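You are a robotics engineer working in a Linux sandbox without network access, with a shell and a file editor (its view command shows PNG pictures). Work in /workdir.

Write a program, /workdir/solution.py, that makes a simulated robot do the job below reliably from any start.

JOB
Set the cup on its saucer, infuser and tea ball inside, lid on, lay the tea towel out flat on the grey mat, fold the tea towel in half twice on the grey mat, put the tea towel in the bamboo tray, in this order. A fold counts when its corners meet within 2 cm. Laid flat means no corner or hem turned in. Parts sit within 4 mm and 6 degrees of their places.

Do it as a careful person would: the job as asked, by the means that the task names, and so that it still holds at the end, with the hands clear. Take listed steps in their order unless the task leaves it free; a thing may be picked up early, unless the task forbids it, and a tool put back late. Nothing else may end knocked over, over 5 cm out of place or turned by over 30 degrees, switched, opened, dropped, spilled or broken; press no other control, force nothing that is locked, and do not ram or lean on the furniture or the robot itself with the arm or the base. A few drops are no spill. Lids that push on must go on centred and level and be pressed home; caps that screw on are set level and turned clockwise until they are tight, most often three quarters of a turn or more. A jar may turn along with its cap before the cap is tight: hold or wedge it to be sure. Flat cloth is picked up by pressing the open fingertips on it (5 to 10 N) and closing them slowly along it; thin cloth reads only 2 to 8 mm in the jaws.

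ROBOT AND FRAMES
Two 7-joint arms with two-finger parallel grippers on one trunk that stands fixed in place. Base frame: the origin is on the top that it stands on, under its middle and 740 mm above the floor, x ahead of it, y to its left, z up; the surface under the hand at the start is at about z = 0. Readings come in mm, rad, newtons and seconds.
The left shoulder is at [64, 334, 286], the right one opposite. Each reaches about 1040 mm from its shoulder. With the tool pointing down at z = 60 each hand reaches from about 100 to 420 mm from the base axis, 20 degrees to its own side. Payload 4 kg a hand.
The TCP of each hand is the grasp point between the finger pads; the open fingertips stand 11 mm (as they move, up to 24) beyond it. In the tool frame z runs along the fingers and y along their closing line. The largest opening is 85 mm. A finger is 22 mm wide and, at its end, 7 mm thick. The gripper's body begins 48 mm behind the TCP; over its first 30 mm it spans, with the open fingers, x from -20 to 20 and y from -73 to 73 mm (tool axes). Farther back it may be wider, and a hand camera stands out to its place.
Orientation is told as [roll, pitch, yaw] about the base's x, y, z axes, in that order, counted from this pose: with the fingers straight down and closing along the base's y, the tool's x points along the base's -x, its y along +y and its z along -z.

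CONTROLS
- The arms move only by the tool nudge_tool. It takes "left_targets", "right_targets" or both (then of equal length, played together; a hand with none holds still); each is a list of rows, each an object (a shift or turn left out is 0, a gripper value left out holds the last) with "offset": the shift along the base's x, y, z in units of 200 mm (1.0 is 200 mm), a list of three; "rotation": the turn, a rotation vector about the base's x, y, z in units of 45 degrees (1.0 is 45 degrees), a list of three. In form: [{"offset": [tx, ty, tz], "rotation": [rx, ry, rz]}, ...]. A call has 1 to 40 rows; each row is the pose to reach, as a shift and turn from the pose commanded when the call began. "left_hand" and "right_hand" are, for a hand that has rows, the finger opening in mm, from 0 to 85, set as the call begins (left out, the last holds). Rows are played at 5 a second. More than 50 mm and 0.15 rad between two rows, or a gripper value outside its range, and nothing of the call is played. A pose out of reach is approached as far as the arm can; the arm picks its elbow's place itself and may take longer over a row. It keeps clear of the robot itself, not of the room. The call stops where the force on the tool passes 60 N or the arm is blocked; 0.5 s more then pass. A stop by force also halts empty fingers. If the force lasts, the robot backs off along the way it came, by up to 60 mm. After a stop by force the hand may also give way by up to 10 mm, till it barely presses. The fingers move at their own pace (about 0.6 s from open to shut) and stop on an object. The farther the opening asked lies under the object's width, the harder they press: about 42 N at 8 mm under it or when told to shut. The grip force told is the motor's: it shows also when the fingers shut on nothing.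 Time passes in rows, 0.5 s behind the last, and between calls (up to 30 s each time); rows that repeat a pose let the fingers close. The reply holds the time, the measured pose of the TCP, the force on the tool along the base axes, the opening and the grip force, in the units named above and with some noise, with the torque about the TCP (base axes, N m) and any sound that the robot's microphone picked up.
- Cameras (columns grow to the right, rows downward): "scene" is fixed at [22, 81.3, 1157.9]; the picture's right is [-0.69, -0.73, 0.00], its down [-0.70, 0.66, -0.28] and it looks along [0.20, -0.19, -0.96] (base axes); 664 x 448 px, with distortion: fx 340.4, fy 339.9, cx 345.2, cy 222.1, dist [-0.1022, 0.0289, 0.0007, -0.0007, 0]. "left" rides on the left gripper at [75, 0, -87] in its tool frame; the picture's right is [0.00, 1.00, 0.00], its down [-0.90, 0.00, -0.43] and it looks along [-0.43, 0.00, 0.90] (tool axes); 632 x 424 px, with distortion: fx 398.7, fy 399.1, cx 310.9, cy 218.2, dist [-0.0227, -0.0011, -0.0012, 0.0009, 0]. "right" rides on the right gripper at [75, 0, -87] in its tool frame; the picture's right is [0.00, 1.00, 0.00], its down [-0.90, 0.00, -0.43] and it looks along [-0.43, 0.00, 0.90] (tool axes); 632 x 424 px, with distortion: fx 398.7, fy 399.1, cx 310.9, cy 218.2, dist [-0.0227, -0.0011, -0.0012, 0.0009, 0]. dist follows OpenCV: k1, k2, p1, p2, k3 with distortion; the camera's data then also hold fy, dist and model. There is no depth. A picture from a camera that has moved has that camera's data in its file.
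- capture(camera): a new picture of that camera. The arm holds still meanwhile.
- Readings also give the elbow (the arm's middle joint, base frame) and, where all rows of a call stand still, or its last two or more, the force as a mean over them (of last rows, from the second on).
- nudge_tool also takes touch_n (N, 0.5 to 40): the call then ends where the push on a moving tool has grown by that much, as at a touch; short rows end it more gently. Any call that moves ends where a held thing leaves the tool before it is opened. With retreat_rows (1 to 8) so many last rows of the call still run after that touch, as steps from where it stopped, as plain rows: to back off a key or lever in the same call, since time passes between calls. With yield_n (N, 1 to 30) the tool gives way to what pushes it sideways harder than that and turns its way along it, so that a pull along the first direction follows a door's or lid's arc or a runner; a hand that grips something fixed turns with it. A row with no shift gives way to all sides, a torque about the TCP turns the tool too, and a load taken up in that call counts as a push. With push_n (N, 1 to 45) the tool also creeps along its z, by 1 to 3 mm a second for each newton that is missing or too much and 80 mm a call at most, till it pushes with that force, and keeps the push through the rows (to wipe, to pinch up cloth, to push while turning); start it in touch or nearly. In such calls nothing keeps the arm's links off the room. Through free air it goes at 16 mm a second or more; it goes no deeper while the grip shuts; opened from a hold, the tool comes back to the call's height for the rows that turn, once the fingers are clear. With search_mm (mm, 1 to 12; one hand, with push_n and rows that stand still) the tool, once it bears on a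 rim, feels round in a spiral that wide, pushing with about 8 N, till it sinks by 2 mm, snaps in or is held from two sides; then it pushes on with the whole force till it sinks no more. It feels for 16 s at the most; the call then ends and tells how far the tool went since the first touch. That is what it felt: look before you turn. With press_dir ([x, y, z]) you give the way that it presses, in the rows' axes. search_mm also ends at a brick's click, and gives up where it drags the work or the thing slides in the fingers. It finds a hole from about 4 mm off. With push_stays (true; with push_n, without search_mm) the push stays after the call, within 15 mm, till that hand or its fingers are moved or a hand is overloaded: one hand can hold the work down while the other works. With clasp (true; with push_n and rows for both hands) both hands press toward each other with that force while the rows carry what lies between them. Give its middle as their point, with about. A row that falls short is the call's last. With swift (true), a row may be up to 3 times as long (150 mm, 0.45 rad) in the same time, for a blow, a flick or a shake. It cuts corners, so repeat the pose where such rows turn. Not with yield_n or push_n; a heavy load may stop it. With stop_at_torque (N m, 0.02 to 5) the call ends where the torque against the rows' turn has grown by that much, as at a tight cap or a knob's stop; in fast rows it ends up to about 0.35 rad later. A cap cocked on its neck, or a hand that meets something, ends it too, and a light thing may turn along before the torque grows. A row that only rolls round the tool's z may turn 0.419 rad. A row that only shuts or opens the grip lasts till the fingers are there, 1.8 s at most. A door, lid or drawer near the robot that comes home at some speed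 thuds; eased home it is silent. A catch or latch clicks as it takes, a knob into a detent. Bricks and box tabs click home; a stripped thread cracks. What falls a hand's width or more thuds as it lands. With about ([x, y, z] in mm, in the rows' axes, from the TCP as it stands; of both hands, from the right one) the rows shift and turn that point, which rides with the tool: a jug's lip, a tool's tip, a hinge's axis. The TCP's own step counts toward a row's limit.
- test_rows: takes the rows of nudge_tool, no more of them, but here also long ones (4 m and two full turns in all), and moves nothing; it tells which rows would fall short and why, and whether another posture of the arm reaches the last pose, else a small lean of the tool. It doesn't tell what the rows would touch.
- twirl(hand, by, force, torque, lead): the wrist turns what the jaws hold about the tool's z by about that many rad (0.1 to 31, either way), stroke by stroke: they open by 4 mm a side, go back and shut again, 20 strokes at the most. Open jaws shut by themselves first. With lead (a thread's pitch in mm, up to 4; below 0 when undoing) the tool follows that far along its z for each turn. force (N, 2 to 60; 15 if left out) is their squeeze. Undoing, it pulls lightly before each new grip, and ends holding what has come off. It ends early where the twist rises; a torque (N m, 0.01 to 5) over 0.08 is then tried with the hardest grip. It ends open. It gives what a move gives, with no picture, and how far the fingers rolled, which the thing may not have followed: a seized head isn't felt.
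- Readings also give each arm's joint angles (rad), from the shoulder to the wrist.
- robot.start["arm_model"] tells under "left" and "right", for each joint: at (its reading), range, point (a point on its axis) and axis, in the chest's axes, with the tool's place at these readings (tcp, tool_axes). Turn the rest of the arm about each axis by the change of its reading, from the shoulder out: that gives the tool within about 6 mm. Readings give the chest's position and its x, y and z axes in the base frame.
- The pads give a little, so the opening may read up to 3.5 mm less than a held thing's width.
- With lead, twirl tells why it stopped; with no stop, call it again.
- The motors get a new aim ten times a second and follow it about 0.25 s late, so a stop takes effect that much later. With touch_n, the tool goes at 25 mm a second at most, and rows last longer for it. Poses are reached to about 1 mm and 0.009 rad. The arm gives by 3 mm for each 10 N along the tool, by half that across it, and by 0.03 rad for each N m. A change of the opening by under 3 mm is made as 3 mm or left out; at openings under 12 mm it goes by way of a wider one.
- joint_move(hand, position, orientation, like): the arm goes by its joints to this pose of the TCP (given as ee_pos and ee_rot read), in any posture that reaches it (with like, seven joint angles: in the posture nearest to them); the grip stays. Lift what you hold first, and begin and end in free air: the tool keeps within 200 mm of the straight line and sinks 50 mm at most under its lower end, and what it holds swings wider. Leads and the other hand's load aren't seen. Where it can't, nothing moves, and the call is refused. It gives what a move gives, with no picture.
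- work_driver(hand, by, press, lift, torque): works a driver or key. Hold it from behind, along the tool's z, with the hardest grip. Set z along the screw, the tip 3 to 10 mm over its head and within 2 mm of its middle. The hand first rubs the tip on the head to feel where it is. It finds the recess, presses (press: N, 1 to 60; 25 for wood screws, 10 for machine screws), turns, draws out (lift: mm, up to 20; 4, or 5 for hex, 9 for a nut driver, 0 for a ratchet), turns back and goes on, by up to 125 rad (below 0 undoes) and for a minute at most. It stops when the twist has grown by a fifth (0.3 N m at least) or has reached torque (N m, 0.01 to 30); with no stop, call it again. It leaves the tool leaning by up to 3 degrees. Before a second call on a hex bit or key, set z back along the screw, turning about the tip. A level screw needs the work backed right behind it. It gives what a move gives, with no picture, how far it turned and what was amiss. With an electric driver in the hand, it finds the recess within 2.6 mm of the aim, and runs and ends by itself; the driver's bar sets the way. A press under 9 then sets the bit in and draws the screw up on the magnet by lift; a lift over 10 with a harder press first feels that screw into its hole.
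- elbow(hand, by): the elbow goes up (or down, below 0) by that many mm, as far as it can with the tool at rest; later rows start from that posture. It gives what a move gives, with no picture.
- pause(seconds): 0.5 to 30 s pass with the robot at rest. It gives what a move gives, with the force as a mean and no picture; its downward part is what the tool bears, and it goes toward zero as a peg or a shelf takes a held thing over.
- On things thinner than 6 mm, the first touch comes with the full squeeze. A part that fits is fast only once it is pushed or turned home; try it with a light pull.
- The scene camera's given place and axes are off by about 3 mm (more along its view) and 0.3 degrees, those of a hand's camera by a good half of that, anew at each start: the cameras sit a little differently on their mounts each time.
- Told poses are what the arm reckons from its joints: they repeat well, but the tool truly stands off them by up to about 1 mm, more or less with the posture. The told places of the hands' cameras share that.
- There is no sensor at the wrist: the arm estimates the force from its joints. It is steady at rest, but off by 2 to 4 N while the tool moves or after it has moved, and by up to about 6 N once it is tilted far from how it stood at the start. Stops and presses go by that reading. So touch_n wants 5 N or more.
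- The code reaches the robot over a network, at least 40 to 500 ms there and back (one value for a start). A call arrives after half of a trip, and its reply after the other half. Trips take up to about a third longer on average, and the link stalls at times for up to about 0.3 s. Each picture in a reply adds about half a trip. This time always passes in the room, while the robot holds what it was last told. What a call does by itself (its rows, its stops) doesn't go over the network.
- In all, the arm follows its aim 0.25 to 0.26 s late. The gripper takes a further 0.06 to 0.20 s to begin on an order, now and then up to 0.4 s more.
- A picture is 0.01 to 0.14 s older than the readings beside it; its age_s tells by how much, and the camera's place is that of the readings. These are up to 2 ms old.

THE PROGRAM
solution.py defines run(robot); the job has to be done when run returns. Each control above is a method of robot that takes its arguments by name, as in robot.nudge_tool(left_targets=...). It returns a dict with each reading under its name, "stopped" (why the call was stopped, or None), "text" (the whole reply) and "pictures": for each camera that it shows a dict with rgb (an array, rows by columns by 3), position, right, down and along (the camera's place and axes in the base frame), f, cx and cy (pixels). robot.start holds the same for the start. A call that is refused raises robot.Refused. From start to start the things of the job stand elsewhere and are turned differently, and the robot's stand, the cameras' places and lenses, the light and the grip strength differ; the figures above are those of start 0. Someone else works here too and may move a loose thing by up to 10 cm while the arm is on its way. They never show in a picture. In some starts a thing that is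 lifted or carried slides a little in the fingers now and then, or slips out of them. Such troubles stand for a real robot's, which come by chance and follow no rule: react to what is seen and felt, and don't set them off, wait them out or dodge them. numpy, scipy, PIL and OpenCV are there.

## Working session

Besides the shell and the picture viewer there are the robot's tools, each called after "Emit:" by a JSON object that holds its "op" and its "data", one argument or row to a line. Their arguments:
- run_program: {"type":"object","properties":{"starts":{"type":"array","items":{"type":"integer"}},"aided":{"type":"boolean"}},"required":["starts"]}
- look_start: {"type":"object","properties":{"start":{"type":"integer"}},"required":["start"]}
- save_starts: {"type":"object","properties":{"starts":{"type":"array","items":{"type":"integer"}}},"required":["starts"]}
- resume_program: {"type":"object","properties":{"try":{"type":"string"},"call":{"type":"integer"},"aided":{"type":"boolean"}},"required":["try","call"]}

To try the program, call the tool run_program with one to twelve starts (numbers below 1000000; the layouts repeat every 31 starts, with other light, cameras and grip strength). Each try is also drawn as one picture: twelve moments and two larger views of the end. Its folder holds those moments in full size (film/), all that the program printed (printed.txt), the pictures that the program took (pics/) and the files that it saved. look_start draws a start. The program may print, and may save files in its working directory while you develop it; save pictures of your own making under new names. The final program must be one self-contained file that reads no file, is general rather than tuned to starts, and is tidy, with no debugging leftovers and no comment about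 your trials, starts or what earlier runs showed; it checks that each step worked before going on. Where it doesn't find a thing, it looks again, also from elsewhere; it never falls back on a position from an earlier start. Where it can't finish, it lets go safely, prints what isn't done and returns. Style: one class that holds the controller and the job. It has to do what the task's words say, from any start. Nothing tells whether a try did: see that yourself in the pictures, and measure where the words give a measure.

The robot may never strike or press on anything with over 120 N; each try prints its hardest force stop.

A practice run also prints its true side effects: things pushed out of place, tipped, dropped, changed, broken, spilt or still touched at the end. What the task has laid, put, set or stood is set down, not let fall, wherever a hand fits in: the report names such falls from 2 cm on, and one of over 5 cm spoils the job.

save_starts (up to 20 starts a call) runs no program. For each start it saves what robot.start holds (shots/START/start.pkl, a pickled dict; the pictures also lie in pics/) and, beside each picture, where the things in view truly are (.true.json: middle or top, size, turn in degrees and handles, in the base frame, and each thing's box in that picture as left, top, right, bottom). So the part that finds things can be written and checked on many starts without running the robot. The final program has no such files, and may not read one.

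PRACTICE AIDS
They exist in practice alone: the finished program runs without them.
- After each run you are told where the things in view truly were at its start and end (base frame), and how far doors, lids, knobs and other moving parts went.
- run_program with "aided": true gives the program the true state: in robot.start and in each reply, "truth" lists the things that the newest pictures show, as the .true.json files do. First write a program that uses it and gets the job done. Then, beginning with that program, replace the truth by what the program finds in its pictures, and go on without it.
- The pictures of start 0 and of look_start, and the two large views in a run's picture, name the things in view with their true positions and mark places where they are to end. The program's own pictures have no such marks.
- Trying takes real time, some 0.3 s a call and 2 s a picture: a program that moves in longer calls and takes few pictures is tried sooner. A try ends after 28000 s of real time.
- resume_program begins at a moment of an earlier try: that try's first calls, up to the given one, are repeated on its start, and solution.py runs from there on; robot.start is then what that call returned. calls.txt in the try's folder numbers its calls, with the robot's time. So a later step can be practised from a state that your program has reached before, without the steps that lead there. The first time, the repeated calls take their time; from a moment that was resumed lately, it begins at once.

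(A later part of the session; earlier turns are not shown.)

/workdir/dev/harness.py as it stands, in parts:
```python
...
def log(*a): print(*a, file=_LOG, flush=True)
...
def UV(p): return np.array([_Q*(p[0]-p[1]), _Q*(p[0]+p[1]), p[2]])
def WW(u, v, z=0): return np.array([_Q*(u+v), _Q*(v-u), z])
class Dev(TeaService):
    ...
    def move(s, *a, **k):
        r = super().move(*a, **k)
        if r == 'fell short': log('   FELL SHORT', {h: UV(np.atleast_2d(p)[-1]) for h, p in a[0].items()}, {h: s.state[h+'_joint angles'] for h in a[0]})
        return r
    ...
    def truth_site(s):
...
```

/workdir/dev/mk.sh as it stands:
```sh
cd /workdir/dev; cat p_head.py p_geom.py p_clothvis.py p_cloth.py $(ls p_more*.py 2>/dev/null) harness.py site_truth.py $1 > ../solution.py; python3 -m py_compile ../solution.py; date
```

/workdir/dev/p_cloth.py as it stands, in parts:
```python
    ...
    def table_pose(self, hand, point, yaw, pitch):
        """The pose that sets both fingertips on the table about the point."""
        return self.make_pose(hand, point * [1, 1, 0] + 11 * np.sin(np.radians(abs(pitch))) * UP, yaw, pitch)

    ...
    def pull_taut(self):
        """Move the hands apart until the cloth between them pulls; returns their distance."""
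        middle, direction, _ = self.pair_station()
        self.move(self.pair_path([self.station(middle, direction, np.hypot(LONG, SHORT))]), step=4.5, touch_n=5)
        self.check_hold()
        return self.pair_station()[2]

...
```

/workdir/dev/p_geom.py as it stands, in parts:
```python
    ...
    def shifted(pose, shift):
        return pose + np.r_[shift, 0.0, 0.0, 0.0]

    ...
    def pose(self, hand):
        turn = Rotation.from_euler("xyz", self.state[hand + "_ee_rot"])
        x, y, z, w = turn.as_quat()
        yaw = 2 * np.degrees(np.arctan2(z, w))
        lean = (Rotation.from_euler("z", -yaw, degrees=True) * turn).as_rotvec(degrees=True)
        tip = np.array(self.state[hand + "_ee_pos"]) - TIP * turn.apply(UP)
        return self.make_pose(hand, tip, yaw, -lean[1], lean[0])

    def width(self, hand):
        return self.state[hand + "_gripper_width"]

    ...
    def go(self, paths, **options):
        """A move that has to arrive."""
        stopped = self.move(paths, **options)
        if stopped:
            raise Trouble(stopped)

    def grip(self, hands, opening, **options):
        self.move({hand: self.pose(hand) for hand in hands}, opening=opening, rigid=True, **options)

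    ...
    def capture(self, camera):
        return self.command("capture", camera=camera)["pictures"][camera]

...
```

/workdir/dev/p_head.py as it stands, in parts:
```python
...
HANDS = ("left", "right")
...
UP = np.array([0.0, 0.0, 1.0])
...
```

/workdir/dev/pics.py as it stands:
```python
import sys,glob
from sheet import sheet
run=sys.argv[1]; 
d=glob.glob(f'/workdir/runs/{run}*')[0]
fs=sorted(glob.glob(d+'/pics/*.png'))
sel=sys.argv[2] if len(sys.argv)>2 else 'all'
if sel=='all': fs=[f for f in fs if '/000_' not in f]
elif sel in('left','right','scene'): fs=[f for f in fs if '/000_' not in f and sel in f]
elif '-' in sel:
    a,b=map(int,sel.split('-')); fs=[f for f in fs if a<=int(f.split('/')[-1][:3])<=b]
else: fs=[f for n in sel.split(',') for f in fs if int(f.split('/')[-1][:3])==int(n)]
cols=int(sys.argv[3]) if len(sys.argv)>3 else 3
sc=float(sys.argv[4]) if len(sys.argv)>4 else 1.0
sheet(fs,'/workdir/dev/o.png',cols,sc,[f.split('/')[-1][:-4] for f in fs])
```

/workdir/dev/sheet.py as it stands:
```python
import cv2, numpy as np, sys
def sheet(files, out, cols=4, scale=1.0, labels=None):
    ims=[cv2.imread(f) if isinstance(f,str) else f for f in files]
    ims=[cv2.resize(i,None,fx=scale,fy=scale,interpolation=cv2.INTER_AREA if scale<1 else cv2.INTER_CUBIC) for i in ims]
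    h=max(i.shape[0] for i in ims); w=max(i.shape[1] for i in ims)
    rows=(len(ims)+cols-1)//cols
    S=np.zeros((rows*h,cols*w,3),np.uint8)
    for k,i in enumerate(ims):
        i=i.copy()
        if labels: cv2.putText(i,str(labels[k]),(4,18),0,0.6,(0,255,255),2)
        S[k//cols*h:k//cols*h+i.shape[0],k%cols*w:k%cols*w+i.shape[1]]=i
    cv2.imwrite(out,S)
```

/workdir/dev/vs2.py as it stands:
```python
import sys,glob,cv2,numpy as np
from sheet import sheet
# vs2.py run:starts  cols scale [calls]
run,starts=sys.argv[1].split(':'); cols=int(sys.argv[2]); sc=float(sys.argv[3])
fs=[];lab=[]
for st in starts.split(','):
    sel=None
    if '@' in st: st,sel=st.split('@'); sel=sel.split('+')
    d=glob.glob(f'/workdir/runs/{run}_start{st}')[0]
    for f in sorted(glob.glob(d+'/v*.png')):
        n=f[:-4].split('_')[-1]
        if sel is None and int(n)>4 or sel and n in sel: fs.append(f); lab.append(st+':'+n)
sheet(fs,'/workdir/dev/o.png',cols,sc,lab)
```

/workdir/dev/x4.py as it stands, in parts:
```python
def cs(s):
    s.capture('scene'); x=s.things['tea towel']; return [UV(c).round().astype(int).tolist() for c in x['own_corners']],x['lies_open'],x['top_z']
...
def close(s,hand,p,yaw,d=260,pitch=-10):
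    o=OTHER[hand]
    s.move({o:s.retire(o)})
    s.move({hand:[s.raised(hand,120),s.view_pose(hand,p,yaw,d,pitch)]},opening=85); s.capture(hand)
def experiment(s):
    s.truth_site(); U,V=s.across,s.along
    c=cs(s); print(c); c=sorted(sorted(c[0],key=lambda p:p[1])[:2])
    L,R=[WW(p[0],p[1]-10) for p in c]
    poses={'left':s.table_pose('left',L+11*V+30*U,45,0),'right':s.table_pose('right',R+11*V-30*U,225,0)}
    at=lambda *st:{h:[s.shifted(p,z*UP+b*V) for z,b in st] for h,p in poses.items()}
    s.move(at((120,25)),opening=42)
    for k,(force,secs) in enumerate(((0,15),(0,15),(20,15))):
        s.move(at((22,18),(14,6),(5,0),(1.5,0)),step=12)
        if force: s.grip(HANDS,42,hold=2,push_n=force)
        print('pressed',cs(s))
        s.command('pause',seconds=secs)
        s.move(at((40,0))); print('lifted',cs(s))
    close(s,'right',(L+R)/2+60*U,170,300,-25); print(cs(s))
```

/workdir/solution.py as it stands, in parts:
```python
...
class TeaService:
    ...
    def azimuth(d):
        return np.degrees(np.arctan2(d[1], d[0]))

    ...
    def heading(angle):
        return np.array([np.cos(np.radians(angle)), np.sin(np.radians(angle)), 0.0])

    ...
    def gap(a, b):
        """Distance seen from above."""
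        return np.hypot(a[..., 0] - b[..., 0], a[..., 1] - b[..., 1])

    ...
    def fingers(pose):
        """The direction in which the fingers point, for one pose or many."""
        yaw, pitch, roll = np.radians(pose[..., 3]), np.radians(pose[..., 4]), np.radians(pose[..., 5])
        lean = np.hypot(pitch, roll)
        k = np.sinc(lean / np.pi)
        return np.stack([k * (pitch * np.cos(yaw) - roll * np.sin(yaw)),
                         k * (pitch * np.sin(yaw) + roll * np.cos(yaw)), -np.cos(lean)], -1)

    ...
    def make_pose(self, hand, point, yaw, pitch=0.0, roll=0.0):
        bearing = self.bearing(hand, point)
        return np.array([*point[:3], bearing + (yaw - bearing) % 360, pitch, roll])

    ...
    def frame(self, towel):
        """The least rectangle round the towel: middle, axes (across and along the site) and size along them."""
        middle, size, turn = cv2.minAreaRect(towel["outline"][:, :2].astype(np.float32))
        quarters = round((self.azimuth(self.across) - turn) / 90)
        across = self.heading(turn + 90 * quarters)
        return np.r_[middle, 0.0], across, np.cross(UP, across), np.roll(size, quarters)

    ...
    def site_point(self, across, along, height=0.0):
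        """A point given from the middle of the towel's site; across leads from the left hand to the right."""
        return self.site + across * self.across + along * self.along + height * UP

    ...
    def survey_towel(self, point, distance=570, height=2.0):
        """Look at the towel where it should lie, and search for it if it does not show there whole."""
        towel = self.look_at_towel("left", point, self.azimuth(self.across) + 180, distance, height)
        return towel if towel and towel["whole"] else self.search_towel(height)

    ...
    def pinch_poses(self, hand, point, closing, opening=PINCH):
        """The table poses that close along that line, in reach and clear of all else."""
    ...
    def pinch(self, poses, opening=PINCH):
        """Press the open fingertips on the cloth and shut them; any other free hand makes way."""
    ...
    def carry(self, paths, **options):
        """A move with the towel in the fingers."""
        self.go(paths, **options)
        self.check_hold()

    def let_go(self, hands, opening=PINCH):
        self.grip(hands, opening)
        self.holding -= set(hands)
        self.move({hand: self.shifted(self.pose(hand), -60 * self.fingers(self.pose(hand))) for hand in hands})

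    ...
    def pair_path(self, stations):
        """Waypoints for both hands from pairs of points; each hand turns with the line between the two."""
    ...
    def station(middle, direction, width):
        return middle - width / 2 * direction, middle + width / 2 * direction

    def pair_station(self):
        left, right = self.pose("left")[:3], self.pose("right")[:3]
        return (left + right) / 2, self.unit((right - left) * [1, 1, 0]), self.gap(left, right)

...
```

```bash
cd /workdir/dev; cut -c1-200 ../runs/059_start1/log.txt | head -12; python3 - <<'E'
s=open('x4.py').read()
s=s[:s.index('def experiment')]+'''def experiment(s):
    s.truth_site(); U,V=s.across,s.along
    c=cs(s); print(c); c=sorted(sorted(c[0],key=lambda p:p[1])[:2])
    L,R=[WW(p[0],p[1]) for p in c]
    # single-layer try on the cocked near hem
    poses={'left':s.table_pose('left',L+6*V+14*U,135,0),'right':s.table_pose('right',R+6*V-14*U,135,0)}
    s.go({h:s.shifted(p,150*UP) for h,p in poses.items()},opening=37)
    s.go({h:s.shifted(p,12*UP) for h,p in poses.items()})
    s.move({h:s.shifted(p,-10*UP) for h,p in poses.items()},step=5,rigid=True,touch_n=6)
    s.capture('right')
    s.grip(['right'],0,hold=1,push_n=8); s.capture('right'); s.grip(['left'],0,hold=1,push_n=8); print(s.width('left'),s.width('right'),cs(s))
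    s.holding={'left','right'}
    s.move({h:s.shifted(s.pose(h),40*UP) for h in HANDS},step=20); s.capture('right'); print(cs(s))
    s.move({h:s.shifted(s.pose(h),160*UP+60*V) for h in HANDS},step=30); print(s.pull_taut()); s.capture('right'); s.capture('left'); print(cs(s))
    s.move({h:s.shifted(s.pose(h),-180*UP-60*V) for h in HANDS},step=30); s.capture('right'); print(cs(s))
    s.grip(HANDS,37); s.capture('right'); print(cs(s)); s.holding=set()
    s.move({h:s.shifted(s.pose(h),60*UP) for h in HANDS}); print(cs(s))
    close(s,'right',(L+R)/2+60*U,170,300,-25); print(cs(s))
'''
open('x4.py','w').write(s)
E
bash mk.sh x4.py
```

```text
site [396.4 128.4   0. ]
#1 cap scene [[236, 301, 1], [530, 308, 1], [542, -35, 15], [248, -45, 15]] 0.99 16.0
#2 t=140.1  L[278.6 -19.1 120.1] tw122 [-0.  0.] w41.6 F[0 0 0] R[512.3  -8.3 120.1] tw232 [-0.  0.] w41.6 F[1 0 0] E[ 390. -177.  690.]
#3 t=143.4  L[277.7 -38.2  13.7] tw124 [ 0. -0.] w41.6 F[0 0 0] R[512.1 -34.2   4.7] tw237 [-0.  0.] w41.6 F[1 0 0] E[ 486. -113.  642.]
   FELL SHORT {'left': array([278. , -44. ,   1.5]), 'right': array([512. , -34. ,   1.5])} {'left': [1.306, 0.892, -0.127, 1.393, 0.134, 0.864, 0.881], 'right': [-0.407, 0.567, -0.265, 2.379, 0.592, 
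#4 cap scene [[236, 301, 1], [530, 308, 1], [542, -45, 4], [248, -47, 14]] 1.0 14.0
#5 t=159.7 pause
#6 t=160.9  L[278.  -38.   16.2] tw124 [ 0. -0.] w41.6 F[ 0  0 -1] R[512.8 -33.9  40.1] tw237 [0. 0.] w41.6 F[1 0 1] E[ 460. -149.  662.]
   FELL SHORT {'left': array([278., -44.,  40.]), 'right': array([512., -34.,  40.])} {'left': [1.306, 0.888, -0.129, 1.393, 0.134, 0.869, 0.883], 'right': [-0.525, 0.471, -0.417, 2.347, 0.496, 0.4, 0
#7 cap scene [[236, 301, 1], [530, 308, 1], [542, -38, 13], [248, -45, 15]] 0.99 16.0
#8 t=163.5  L[277.5 -38.8  14.3] tw124 [-0.  0.] w41.6 F[ 0  0 -1] R[510.4 -34.2   5.1] tw236 [-0. -0.] w41.6 F[0 0 1] E[ 487. -113.  642.]
   FELL SHORT {'left': array([278. , -44. ,   1.5]), 'right': array([512. , -34. ,   1.5])} {'left': [1.297, 0.894, -0.136, 1.389, 0.133, 0.869, 0.888], 'right': [-0.407, 0.565, -0.271, 2.381, 0.595, 
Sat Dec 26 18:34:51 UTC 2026
```

Emit:
{"op": "resume_program", "data": {
  "try": "057_start1",
  "call": 54,
  "aided": true
}}

```text
start 1: the program ran to its end; ended at 171 s after 29 calls; force stops 0; side effects: none; picture: runs/060_start1/film.png
truly, at the start (base frame, mm): wooden saucer middle [117.0, -133.0, 8.0], turned -60.0 degrees; tall tea cup middle [160.0, 39.0, 39.0], turned 42.0 degrees; tea infuser middle [99.0, 108.0, 29.0], turned 42.0 degrees; tea ball middle [170.0, 171.0, 16.0], turned 42.0 degrees; tea cup lid middle [231.0, 103.0, 19.0], turned 42.0 degrees; tea towel middle [531.0, -667.0, 18.0], its own corners [[549.0, -780.0, 1.0], [497.0, -696.0, 3.0], [507.0, -511.0, 1.0], [498.0, -713.0, 6.0]], 20% lying open; grey mat top [300.0, -223.0, 0.0], turned 135.0 degrees; towel basket top [629.0, -344.0, 4.0], turned 134.0 degrees; bamboo tray middle [629.0, -344.0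, 14.0], turned 134.0 degrees
truly, at the end (base frame, mm): wooden saucer middle [117.0, -133.0, 8.0], turned -60.0 degrees; tall tea cup middle [160.0, 39.0, 39.0], turned 42.0 degrees; tea infuser middle [99.0, 108.0, 29.0], turned 42.0 degrees; tea ball middle [170.0, 171.0, 16.0], turned 42.0 degrees; tea cup lid middle [231.0, 103.0, 19.0], turned 42.0 degrees; tea towel middle [314.0, -235.0, 3.0], its own corners [[328.0, -18.0, 1.0], [530.0, -231.0, 1.0], [335.0, -422.0, 4.0], [132.0, -212.0, 12.0]], 80% lying open; grey mat top [300.0, -223.0, 0.0], turned 135.0 degrees; towel basket top [629.0, -344.0, 4.0], turned 134.0 degrees; bamboo tray middle [629.0, -344.0, 14.0], turned 134.0 degrees; black tray middle [164.0, 103.0, 7.0], turned 132.0 degrees
([[236, 301, 1], [530, 308, 1], [542, -35, 15], [248, -45, 15]], 0.99, 16.0)
1.9 6.7 ([[242, 283, 1], [537, 281, 1], [542, -25, 8], [250, -40, 14]], 0.93, 20.0)
([[243, 282, 1], [537, 278, 1], [540, -28, 44], [247, -38, 48]], 0.92, 53.0)
268.8871252605718
([[245, 219, 1], [537, 212, 1], [542, 32, 203], [247, 22, 208]], 0.57, 211.0)
([[245, 219, 1], [537, 212, 1], [542, -29, 24], [247, -39, 28]], 0.75, 31.0)
([[245, 219, 1], [538, 211, 1], [532, -45, 27], [243, -57, 12]], 0.79, 27.0)
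([[245, 219, 1], [538, 211, 1], [535, -62, 4], [243, -57, 12]], 0.8, 19.0)
([[245, 219, 1], [538, 211, 1], [535, -62, 4], [243, -57, 12]], 0.8, 19.0)
```

```bash
cd /workdir/dev; python3 pics.py 060 right 3 0.85; ls ../runs/060_start1/pics | grep png | tr '\n' ' '
```

```text
075_left.png 076_scene.png 080_right.png 083_right.png 085_scene.png 087_right.png 088_scene.png 091_right.png 092_left.png 093_scene.png 095_right.png 096_scene.png 098_right.png 099_scene.png 101_scene.png 104_right.png 105_scene.png 
```

View /workdir/dev/o.png

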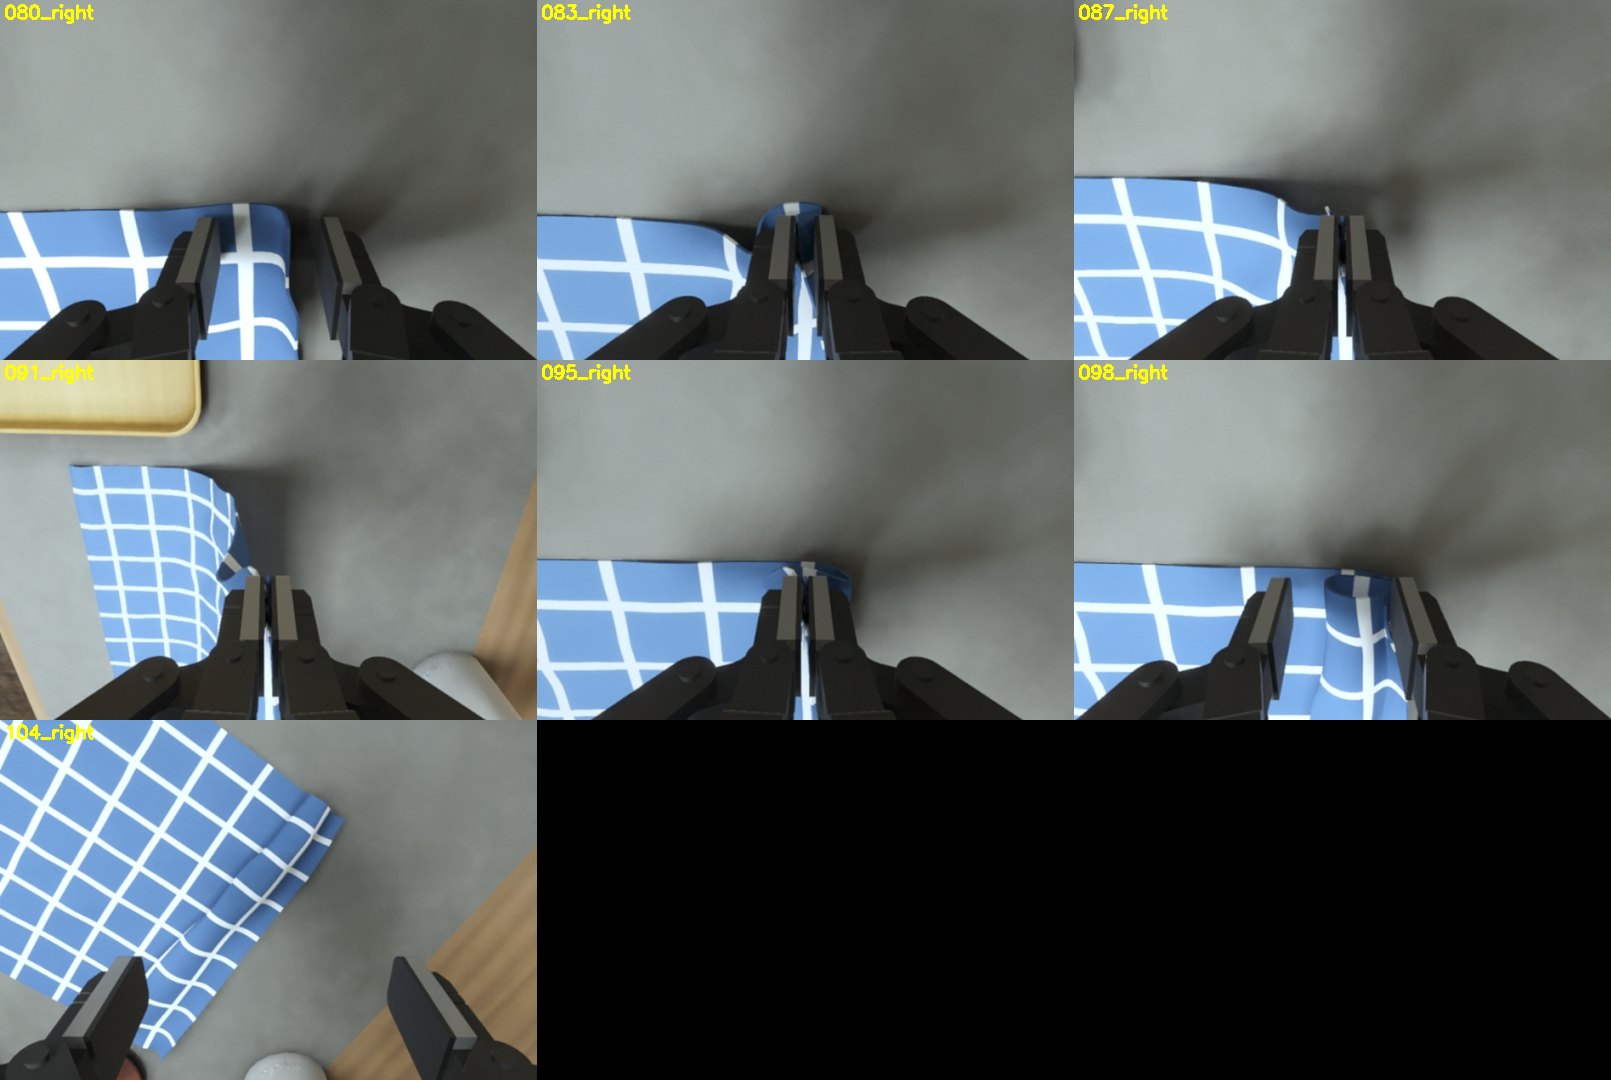

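```bash
cd /workdir/dev; python3 vs2.py 057:7@77+91,17@36+54,19@40+54 3 1.0; grep -A22 "^#77 " ../runs/057_start7/log.txt | cut -c1-170
```

```text
#77 cap left [[219, 305, 19], [500, 305, 8], [513, -37, 13], [217, -35, 16]] 0.98 19.0
   seen 8 whole True area 0.956 [([515, -39], 0.59), ([506, 308], 0.58), ([219, -41], 0.5)]
   FLAT? False 0.98 tol 5.0 [296. 356. 291. 352.] [-2.  5.] az -44 gaps [2. 4. 5. 5.] 4/16 6/13 9/8 5/19
>> best_hem_hold
>> pinch
#78 t=162.3  L[232.3 -25.  150.2] tw218 [-0. -0.] w36.9 F[0 0 0] R[499.5 -25.2 150.2] tw150 [0. 0.] w37.6 F[ 0  1 -2] E[ 337. -180.  702.]
#79 t=163.4  L[231.9 -23.7  11.7] tw218 [-0.  0.] w36.9 F[1 1 0] R[499.9 -24.4  11.5] tw149 [ 0. -0.] w37.6 F[1 0 0] E[466. -97. 649.]
#80 t=164.9  L[232.  -23.6   0.4] tw218 [-0.  0.] w36.9 F[1 1 3] stopped in row 5 (left hand): the force on the tool changed by as much as was asked; the c
#81 t=166.7  L[232.8 -23.5   2. ] tw218 [-0.  0.] w2.9 F[2 3 9]
#82 t=168.1  R[499.  -25.1   0.4] tw150 [-0. -0.] w37.6 F[-1  2  1] E[473. -84. 642.] stopped in row 5 (right hand): the force on the tool changed by as much as was asked
#83 t=169.7  R[499.9 -24.    1.3] tw149 [-0. -0.] w2.5 F[1 2 8] E[473. -86. 642.]
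>> stretch_and_lay
#84 t=172.9  L[236.2 278.5 379.9] tw182 [-0.  0.] w2.9 F[ 2 -1  0] R[497.7 276.9 376.5] tw121 [0. 0.] w2.5 F[ 1  2 -2] E[423. -17. 640.]
>> pull_taut
#85 t=174.2  L[230.6 278.4 379.6] tw182 [-0.  0.] w2.9 F[ 4 -2  1] R[502.8 278.8 377. ] tw122 [0. 0.] w2.5 F[-2  3 -1] E[426. -15. 637.] stopped in row 4 (left hand): the
<< pull_taut 272.2211641815357
>> lay_by_hem 272.2211641815357
#86 t=179.4  L[234.7 -12.2  19.9] tw217 [0. 0.] w2.9 F[0 0 0] R[499.3 -12.8  20.6] tw148 [-0. -0.] w2.5 F[-1  1  0] E[ 467. -110.  652.]
#87 t=180.6  L[234.8 -11.8  20.4] tw217 [0. 0.] w36.9 F[0 0 0] R[499.2 -12.9  20.5] tw148 [-0. -0.] w37.6 F[-1  2  0] E[ 467. -110.  652.]
#88 t=182.0  L[235.1 -63.7  10. ] tw221 [ 0. -0.] w36.9 F[0 1 0] R[499.1 -64.6  10. ] tw157 [1. 0.] w37.6 F[ 1  0 -1] E[ 479. -131.  650.]
#89 t=184.1  L[208.7  17.2 160.1] tw215 [0. 0.] w36.9 F[0 0 0] R[499.5 -64.4 160. ] tw157 [1. 0.] w37.6 F[-1  0 -2] E[ 318. -206.  704.]
#90 t=186.2  L[351.6 133.6 440. ] tw195 [-20.   0.] w85.1 F[ 0 -1 -1] R[697.4 -31.8 300.5] tw180 [ 0. -0.] w85.1 F[0 0 0] E[ 445. -216.  670.]
#91 cap left [[222, 287, 18], [507, 284, 9], [513, -44, 1], [219, -47, 4]] 0.93 18.0
```

View /workdir/dev/o.png

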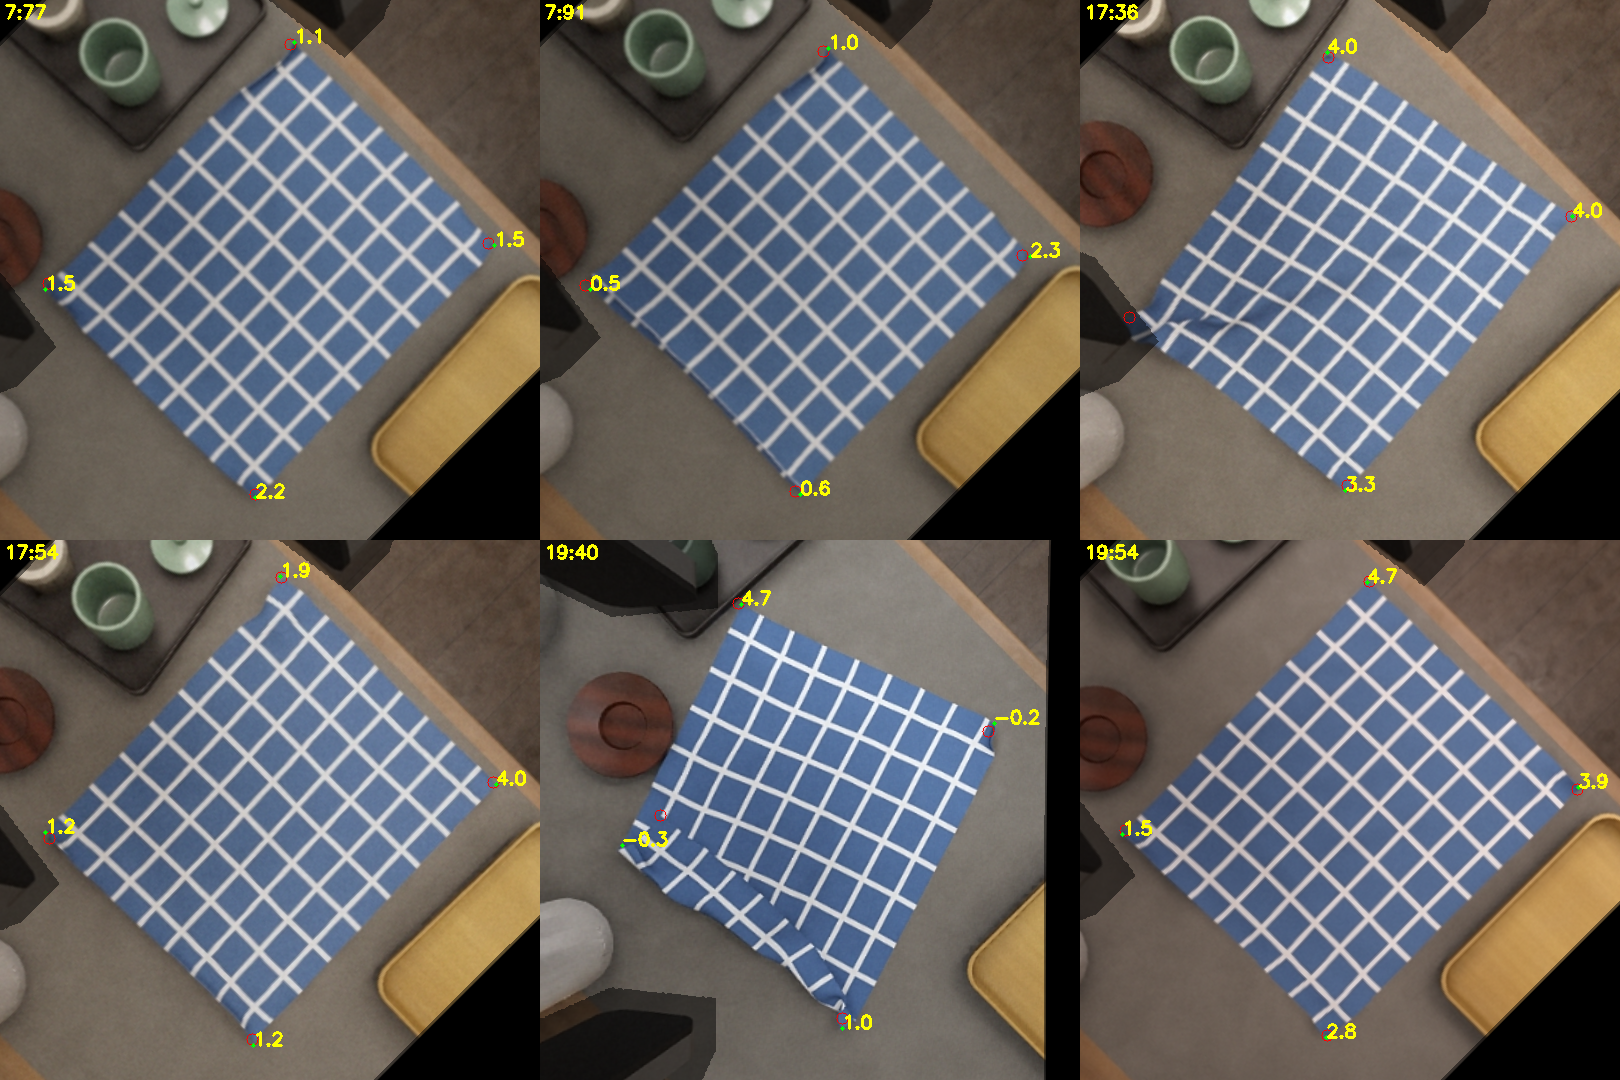

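```bash
cd /workdir/dev; python3 vs2.py 057:12@24+36+48+62+96,5@24+36+52+66+88+100+112+126,3@13+25+54+71+81+97+137 5 0.6
```

```text
(no output)
```

View /workdir/dev/o.png

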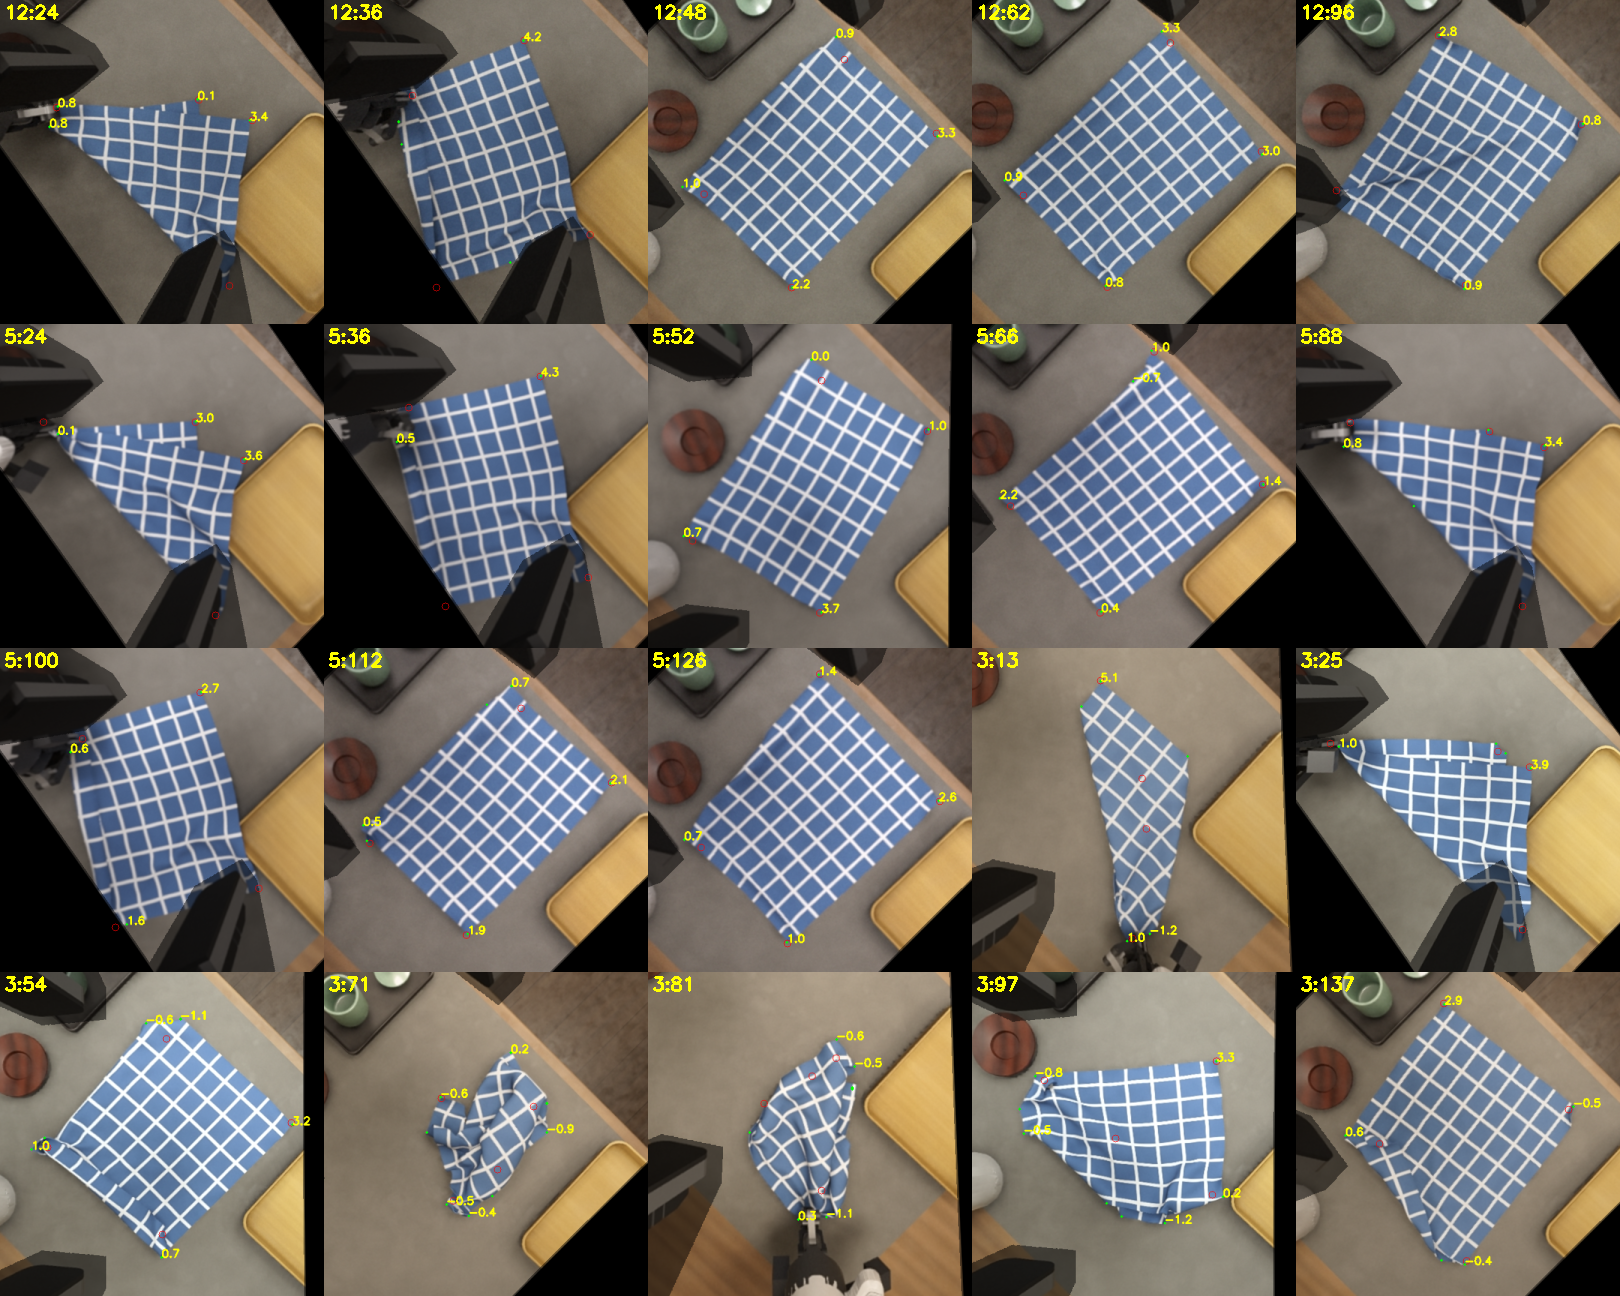

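```bash
cd /workdir/dev; mkdir -p old/057; cp p_*.py harness.py old/057/; python3 - <<'E'
s=open('x4.py').read()
s=s[:s.index('def experiment')]
open('xlib2.py','w').write(s+'''
def spread3(s):
    c=np.array(s.things['tea towel']['own_corners']); d=s.gap(c[:,None],c[None]); e=np.linalg.norm(c[:,None]-c[None],axis=-1)
    return 'spread %.0f 3d %.0f'%(d[d<150].max(),e[d<150].max()),[UV(p).round().astype(int).tolist() for p in c]
''')
E
cat > x5.py <<'E'
def fold_a(s,towel,bias=0):
    middle, across, along, _ = s.frame(towel)
    corners, poses = s.corners(towel), {}
    for hand, side, hem in zip(HANDS, (1, -1), (corners[[0,3]], corners[[1,2]])):
        point = hem.mean(0) + 12 * side * across + bias * along
        poses[hand] = [pose for pose in s.pinch_poses(hand, point, along) if s.heading(pose[3]) @ across < 0][0]
    s.pinch(poses); print('w',s.width('left'),s.width('right'))
    width=s.pair_station()[2]
    s.carry(s.pair_path([s.station(s.site_point(0,v,z),s.across,width) for v,z in ((0,110),(60,200),(265,190),(265,165))]),step=30,hold=2)
    log(cs(s))
    s.go(s.pair_path([s.station(s.site_point(0,v,z),s.across,width) for v,z in ((150,137),(10,16),(-5,7))]),step=25)
    s.let_go(HANDS,30)
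    t=s.survey_towel(s.site_point(0,85),470,6); print(spread3(s),s.frame(t)[3]); return t
def fold_b(s,sheet,lift=90,dist=146,zl=24,lean=20,bias=0):
    middle, across, along, size = s.frame(sheet)
    yaw = s.azimuth(along) + 180
    side = sheet["outline"][np.abs((sheet["outline"] - middle) @ across) < 20]
    spine = middle + ((side - middle) @ along).min() * along + bias * across
    right = s.table_pose("right", spine + 8 * along, yaw, -8)
    left = s.make_pose("left", spine + dist * along + zl * UP, yaw, 12)
    s.pinch({"right": right})
    s.carry({"right": s.shifted(right, lift * UP)}, step=20)
    s.go({"left": [s.shifted(left, 170 * UP + 70 * along), s.shifted(left, 55 * UP), left]}, opening=50)
    s.capture('left'); log(cs(s))
    s.holding.add("left")
    s.grip(["left"], 0, hold=1); print('w',s.width('left'),s.width('right'))
    half=(dist-2)/2; line=s.site_point(0,(spine-s.site)@s.along+8+half)
    def course(*places):
        return {"left": [np.r_[line + half * s.along + (ahead - zl * laid) * s.across + (height - zl * (1 - laid)) * UP, left[3], 12, -lean * laid] for ahead, height, laid in places],
                "right": [np.r_[line - half * s.along + ahead * s.across + height * UP, right[3], -8, -lean * laid] for ahead, height, laid in places]}
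    s.carry(course(((spine - s.site) @ s.across, 160, 0), (-160, 156, 0)), step=30, hold=3); log(cs(s)); s.capture('left')
    s.carry(course((-125, 118, 0), (-50, 105, 0), (25, 65, 0.5), (85, 20, 1), (100, 11, 1)), step=20)
    s.let_go(HANDS, 20)
    t=s.survey_towel(line + 25 * s.across, 340, 10); print(spread3(s),s.frame(t)[3]); return t
def experiment(s):
    s.truth_site()
    t=s.survey_towel(s.site_point(0,5)); print(cs(s))
    fold_b(s,fold_a(s,t,-3))
E
cat xlib2.py x5.py > xx.py; bash mk.sh xx.py; python3 - <<'E'
import numpy as np,sys
sys.path.insert(0,'/workdir'); import os; os.chdir('/tmp')
from solution import TeaService as T
print(T.fingers(np.array([0,0,0,225,12,-20.])), T.heading(-45),T.heading(45))
E
```

```text
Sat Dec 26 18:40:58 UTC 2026
[-0.4  0.1 -0.9] [ 0.7 -0.7  0. ] [0.7 0.7 0. ]
```

Emit:
{"op": "resume_program", "data": {
  "try": "057_start1",
  "call": 54,
  "aided": true
}}

```text
start 1: the program ran to its end; ended at 218 s after 37 calls; force stops 0; side effects: none; picture: runs/061_start1/film.png
truly, at the start (base frame, mm): wooden saucer middle [117.0, -133.0, 8.0], turned -60.0 degrees; tall tea cup middle [160.0, 39.0, 39.0], turned 42.0 degrees; tea infuser middle [99.0, 108.0, 29.0], turned 42.0 degrees; tea ball middle [170.0, 171.0, 16.0], turned 42.0 degrees; tea cup lid middle [231.0, 103.0, 19.0], turned 42.0 degrees; tea towel middle [531.0, -667.0, 18.0], its own corners [[549.0, -780.0, 1.0], [497.0, -696.0, 3.0], [507.0, -511.0, 1.0], [498.0, -713.0, 6.0]], 20% lying open; grey mat top [300.0, -223.0, 0.0], turned 135.0 degrees; towel basket top [629.0, -344.0, 4.0], turned 134.0 degrees; bamboo tray middle [629.0, -344.0, 14.0], turned 134.0 degrees
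truly, at the end (base frame, mm): wooden saucer middle [117.0, -133.0, 8.0], turned -60.0 degrees; tall tea cup middle [160.0, 39.0, 39.0], turned 42.0 degrees; tea infuser middle [99.0, 108.0, 29.0], turned 42.0 degrees; tea cup lid middle [231.0, 103.0, 19.0], turned 42.0 degrees; tea towel middle [447.0, -167.0, 5.0], its own corners [[454.0, -56.0, 13.0], [467.0, -70.0, 9.0], [455.0, -60.0, 6.0], [447.0, -55.0, 7.0]], 26% lying open; grey mat top [300.0, -223.0, 0.0], turned 135.0 degrees; towel basket top [629.0, -344.0, 4.0], turned 134.0 degrees; bamboo tray middle [629.0, -344.0, 14.0], turned 134.0 degrees; black tray middle [164.0, 103.0, 7.0], turned 132.0 degrees
([[236, 301, 1], [530, 308, 1], [542, -35, 15], [248, -45, 15]], 0.99, 16.0)
w 2.9 2.9
('spread 5 3d 5', [[250, 286, 2], [543, 286, 1], [547, 283, 1], [250, 286, 1]]) [301.4 180.2]
w 4.5 3.2
('spread 25 3d 25', [[361, 281, 13], [380, 281, 9], [364, 279, 6], [355, 277, 7]]) [153.5 181.8]
```

```bash
cd /workdir/dev; python3 pics.py 061 left 3 0.85; cut -c1-190 ../runs/061_start1/log.txt
```

```text
site [396.4 128.4   0. ]
#1 t=136.5  L[379.9 132.8 439.5] tw194 [-20.   0.] w85.1 F[ 1 -2  0] R[726.3 -30.6 300.2] tw180 [-0. -0.] w85.1 F[ 0  1 -1] E[ 447. -170.  670.]
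#2 cap left [[236, 301, 1], [530, 308, 1], [542, -35, 15], [248, -45, 15]] 0.99 16.0
   seen 1 whole True area 0.964 [([530, 310], 0.92), ([234, 304], 0.75), ([246, -49], 0.53), ([544, -38], 0.4)]
#3 cap scene [[236, 301, 1], [530, 308, 1], [542, -35, 15], [248, -45, 15]] 0.99 16.0
#4 t=140.6  L[253.3 123.6 150.9] tw201 [-0. -0.] w36.8 F[ 1 -2  0] R[524.  128.8 150.7] tw130 [-0.  1.] w36.8 F[ 0  0 -2] E[407. -92. 673.]
#5 t=142.2  L[251.3 123.2  11.8] tw201 [ 0. -0.] w36.8 F[-1  2  2] R[521.3 129.5  12.1] tw130 [-0. -0.] w36.8 F[0 0 1] E[466. -18. 619.]
#6 t=144.1  L[252.7 123.5   0.7] tw201 [0. 0.] w36.8 F[0 0 3] stopped in row 5 (left hand): the force on the tool changed by as much as was asked; the c
#7 t=150.1  L[253.2 123.2   1.6] tw201 [-0. -0.] w2.9 F[0 2 9]
#8 t=151.9  R[522.4 129.4   0.6] tw130 [-0. -0.] w36.8 F[-1  0  2] E[470.  -9. 612.] stopped in row 5 (right hand): the force on the tool changed by as much as was asked; the 
#9 t=158.0  R[523.8 130.9   1.6] tw130 [-0. -0.] w2.9 F[0 0 8] E[469.  -9. 612.]
#10 t=163.3  L[260.8 393.7 164.7] tw166 [-0. -0.] w2.9 F[-1  0  0] R[529.7 392.7 160.9] tw114 [0. 0.] w2.9 F[0 0 0] E[440.  98. 545.]
#11 cap scene [[247, 391, 1], [539, 378, 1], [544, 373, 4], [248, 378, 9]] 0.09 179.0
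([[247, 391, 1], [539, 378, 1], [544, 373, 4], [248, 378, 9]], 0.09, 179.0)
#12 t=167.7  L[261.2 123.6   7.2] tw199 [0. 0.] w2.9 F[1 1 0] R[531.4 122.8   7. ] tw130 [0. 0.] w2.9 F[1 2 0] E[474. -18. 615.]
#13 t=169.1  L[261.3 123.5   7.1] tw199 [0. 0.] w29.6 F[ 1  1 -1] R[531.5 123.3   7.1] tw130 [0. 0.] w29.6 F[1 1 0] E[474. -18. 615.]
#14 t=171.2  L[261.3 124.2  66.1] tw199 [0. 0.] w29.6 F[ 0 -1 -1] R[531.4 123.3  66.6] tw130 [0. 0.] w29.6 F[ 0  0 -1] E[450. -56. 644.]
#15 t=172.6  L[260.9 123.5 160.5] tw199 [0. 0.] w29.6 F[ 1 -1  0] R[531.2 123.  160.2] tw130 [-0.  0.] w29.6 F[ 0  0 -1] E[ 406. -100.  676.]
#16 t=174.8  L[377.3 214.6 339.4] tw186 [-20.  -0.] w85.1 F[-1 -1 -1] R[726.8 -31.8 299.9] tw180 [ 0. -0.] w85.1 F[1 1 0] E[ 448. -173.  669.]
#17 cap left [[250, 286, 2], [543, 286, 1], [547, 283, 1], [250, 286, 1]] 0.51 10.0
   seen 2 whole True area 0.487 [([548, 286], 0.74), ([247, 288], 0.75), ([249, 109], 0.49), ([544, 110], 0.55)]
#18 t=178.8  L[147.4 457.5 241. ] tw180 [-0.  0.] w85.1 F[1 1 0]
#19 t=181.6  R[396.8 119.3 151.5] tw202 [-8.  0.] w37.1 F[0 0 0] E[ 361. -153.  696.]
#20 t=183.4 joint_move R[396.5 119.1 151.7] tw201 [-8.  0.] w37.1 F[2 1 0] E[ 339. -146.  699.] [-0.089, 0.194, -0.518, 2.171, 0.084, 0.677, 0.312]
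#21 t=184.9  R[396.3 118.4  13. ] tw201 [-8. -0.] w37.1 F[-1  0  0] E[403. -14. 646.]
#22 t=186.7  R[398.2 119.6   1.5] tw202 [-8.  0.] w37.1 F[-1 -1  1] E[401.   2. 638.] stopped in row 5 (right hand): the force on the tool changed by as much as was asked; the 
#23 t=188.9  R[398.4 120.5   2.9] tw202 [-9.  0.] w3.5 F[ 0 -1 10] E[400.   2. 639.]
#24 t=190.8  R[396.6 117.9  87.8] tw202 [-8. -0.] w3.2 F[-1  0  0] E[382. -98. 682.]
#25 t=195.2  L[396.6 257.2  23.8] tw272 [12.  0.] w49.9 F[ 0 -1  0]
#26 cap left [[275, 240, 2], [518, 239, 1], [521, 235, 1], [276, 240, 1]] 0.36 103.0
#27 cap scene [[275, 240, 2], [518, 239, 1], [521, 235, 1], [276, 240, 1]] 0.36 103.0
([[275, 240, 2], [518, 239, 1], [521, 235, 1], [276, 240, 1]], 0.36, 103.0)
#28 t=198.9  L[396.7 257.   24.6] tw272 [12.  0.] w4.5 F[0 0 0]
#29 t=202.4  L[236.1 262.9 131.4] tw272 [12. -0.] w4.5 F[ 0 -2  0] R[236.7 118.4 155.8] tw173 [-8. -0.] w3.2 F[0 0 0] E[ 308. -144.  703.]
#30 cap scene [[197, 262, 29], [220, 254, 24], [217, 248, 15], [212, 259, 16]] 0.08 171.0
([[197, 262, 29], [220, 254, 24], [217, 248, 15], [212, 259, 16]], 0.08, 171.0)
#31 cap left [[199, 262, 29], [221, 255, 23], [220, 250, 14], [214, 260, 16]] 0.08 171.0
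#32 t=208.4  L[472.7 262.6  11.4] tw271 [13. -7.] w4.5 F[-1  0  3] R[496.5 118.9  11.1] tw216 [ -8. -20.] w3.5 F[ 1 -1  0] E[ 588. -129.  561.]
#33 t=209.9  L[471.9 263.1  10.3] tw271 [13. -7.] w20.3 F[-1 -1  1] R[496.5 118.9  11.1] tw216 [ -8. -20.] w20.3 F[ 1 -1 -1] E[ 588. -129.  561.]
#34 t=211.2  L[478.6 275.9  68.1] tw270 [12. -5.] w20.3 F[0 0 0] R[516.8 111.2  66.9] tw219 [ -8. -20.] w20.3 F[ 1 -1 -1] E[ 566. -157.  589.]
#35 t=212.6  L[479.5 276.2 160.8] tw270 [12. -1.] w20.3 F[1 0 1] R[517.  111.5 159.5] tw219 [ -8. -20.] w20.3 F[1 0 0] E[ 516. -180.  631.]
#36 t=217.0  L[399.2 190.4 209.9] tw188 [-20.  -0.] w84.8 F[-1 -1  0] R[726.1 -31.4 300.2] tw180 [-0. -0.] w85.1 F[ 2 -1  1] E[ 453. -186.  667.]
#37 cap left [[361, 281, 13], [380, 281, 9], [364, 279, 6], [355, 277, 7]] 0.26 23.0
   seen 3 whole True area 0.243 [([504, 289], 0.54), ([358, 285], 0.47), ([358, 103], 0.55)]
real 313
```

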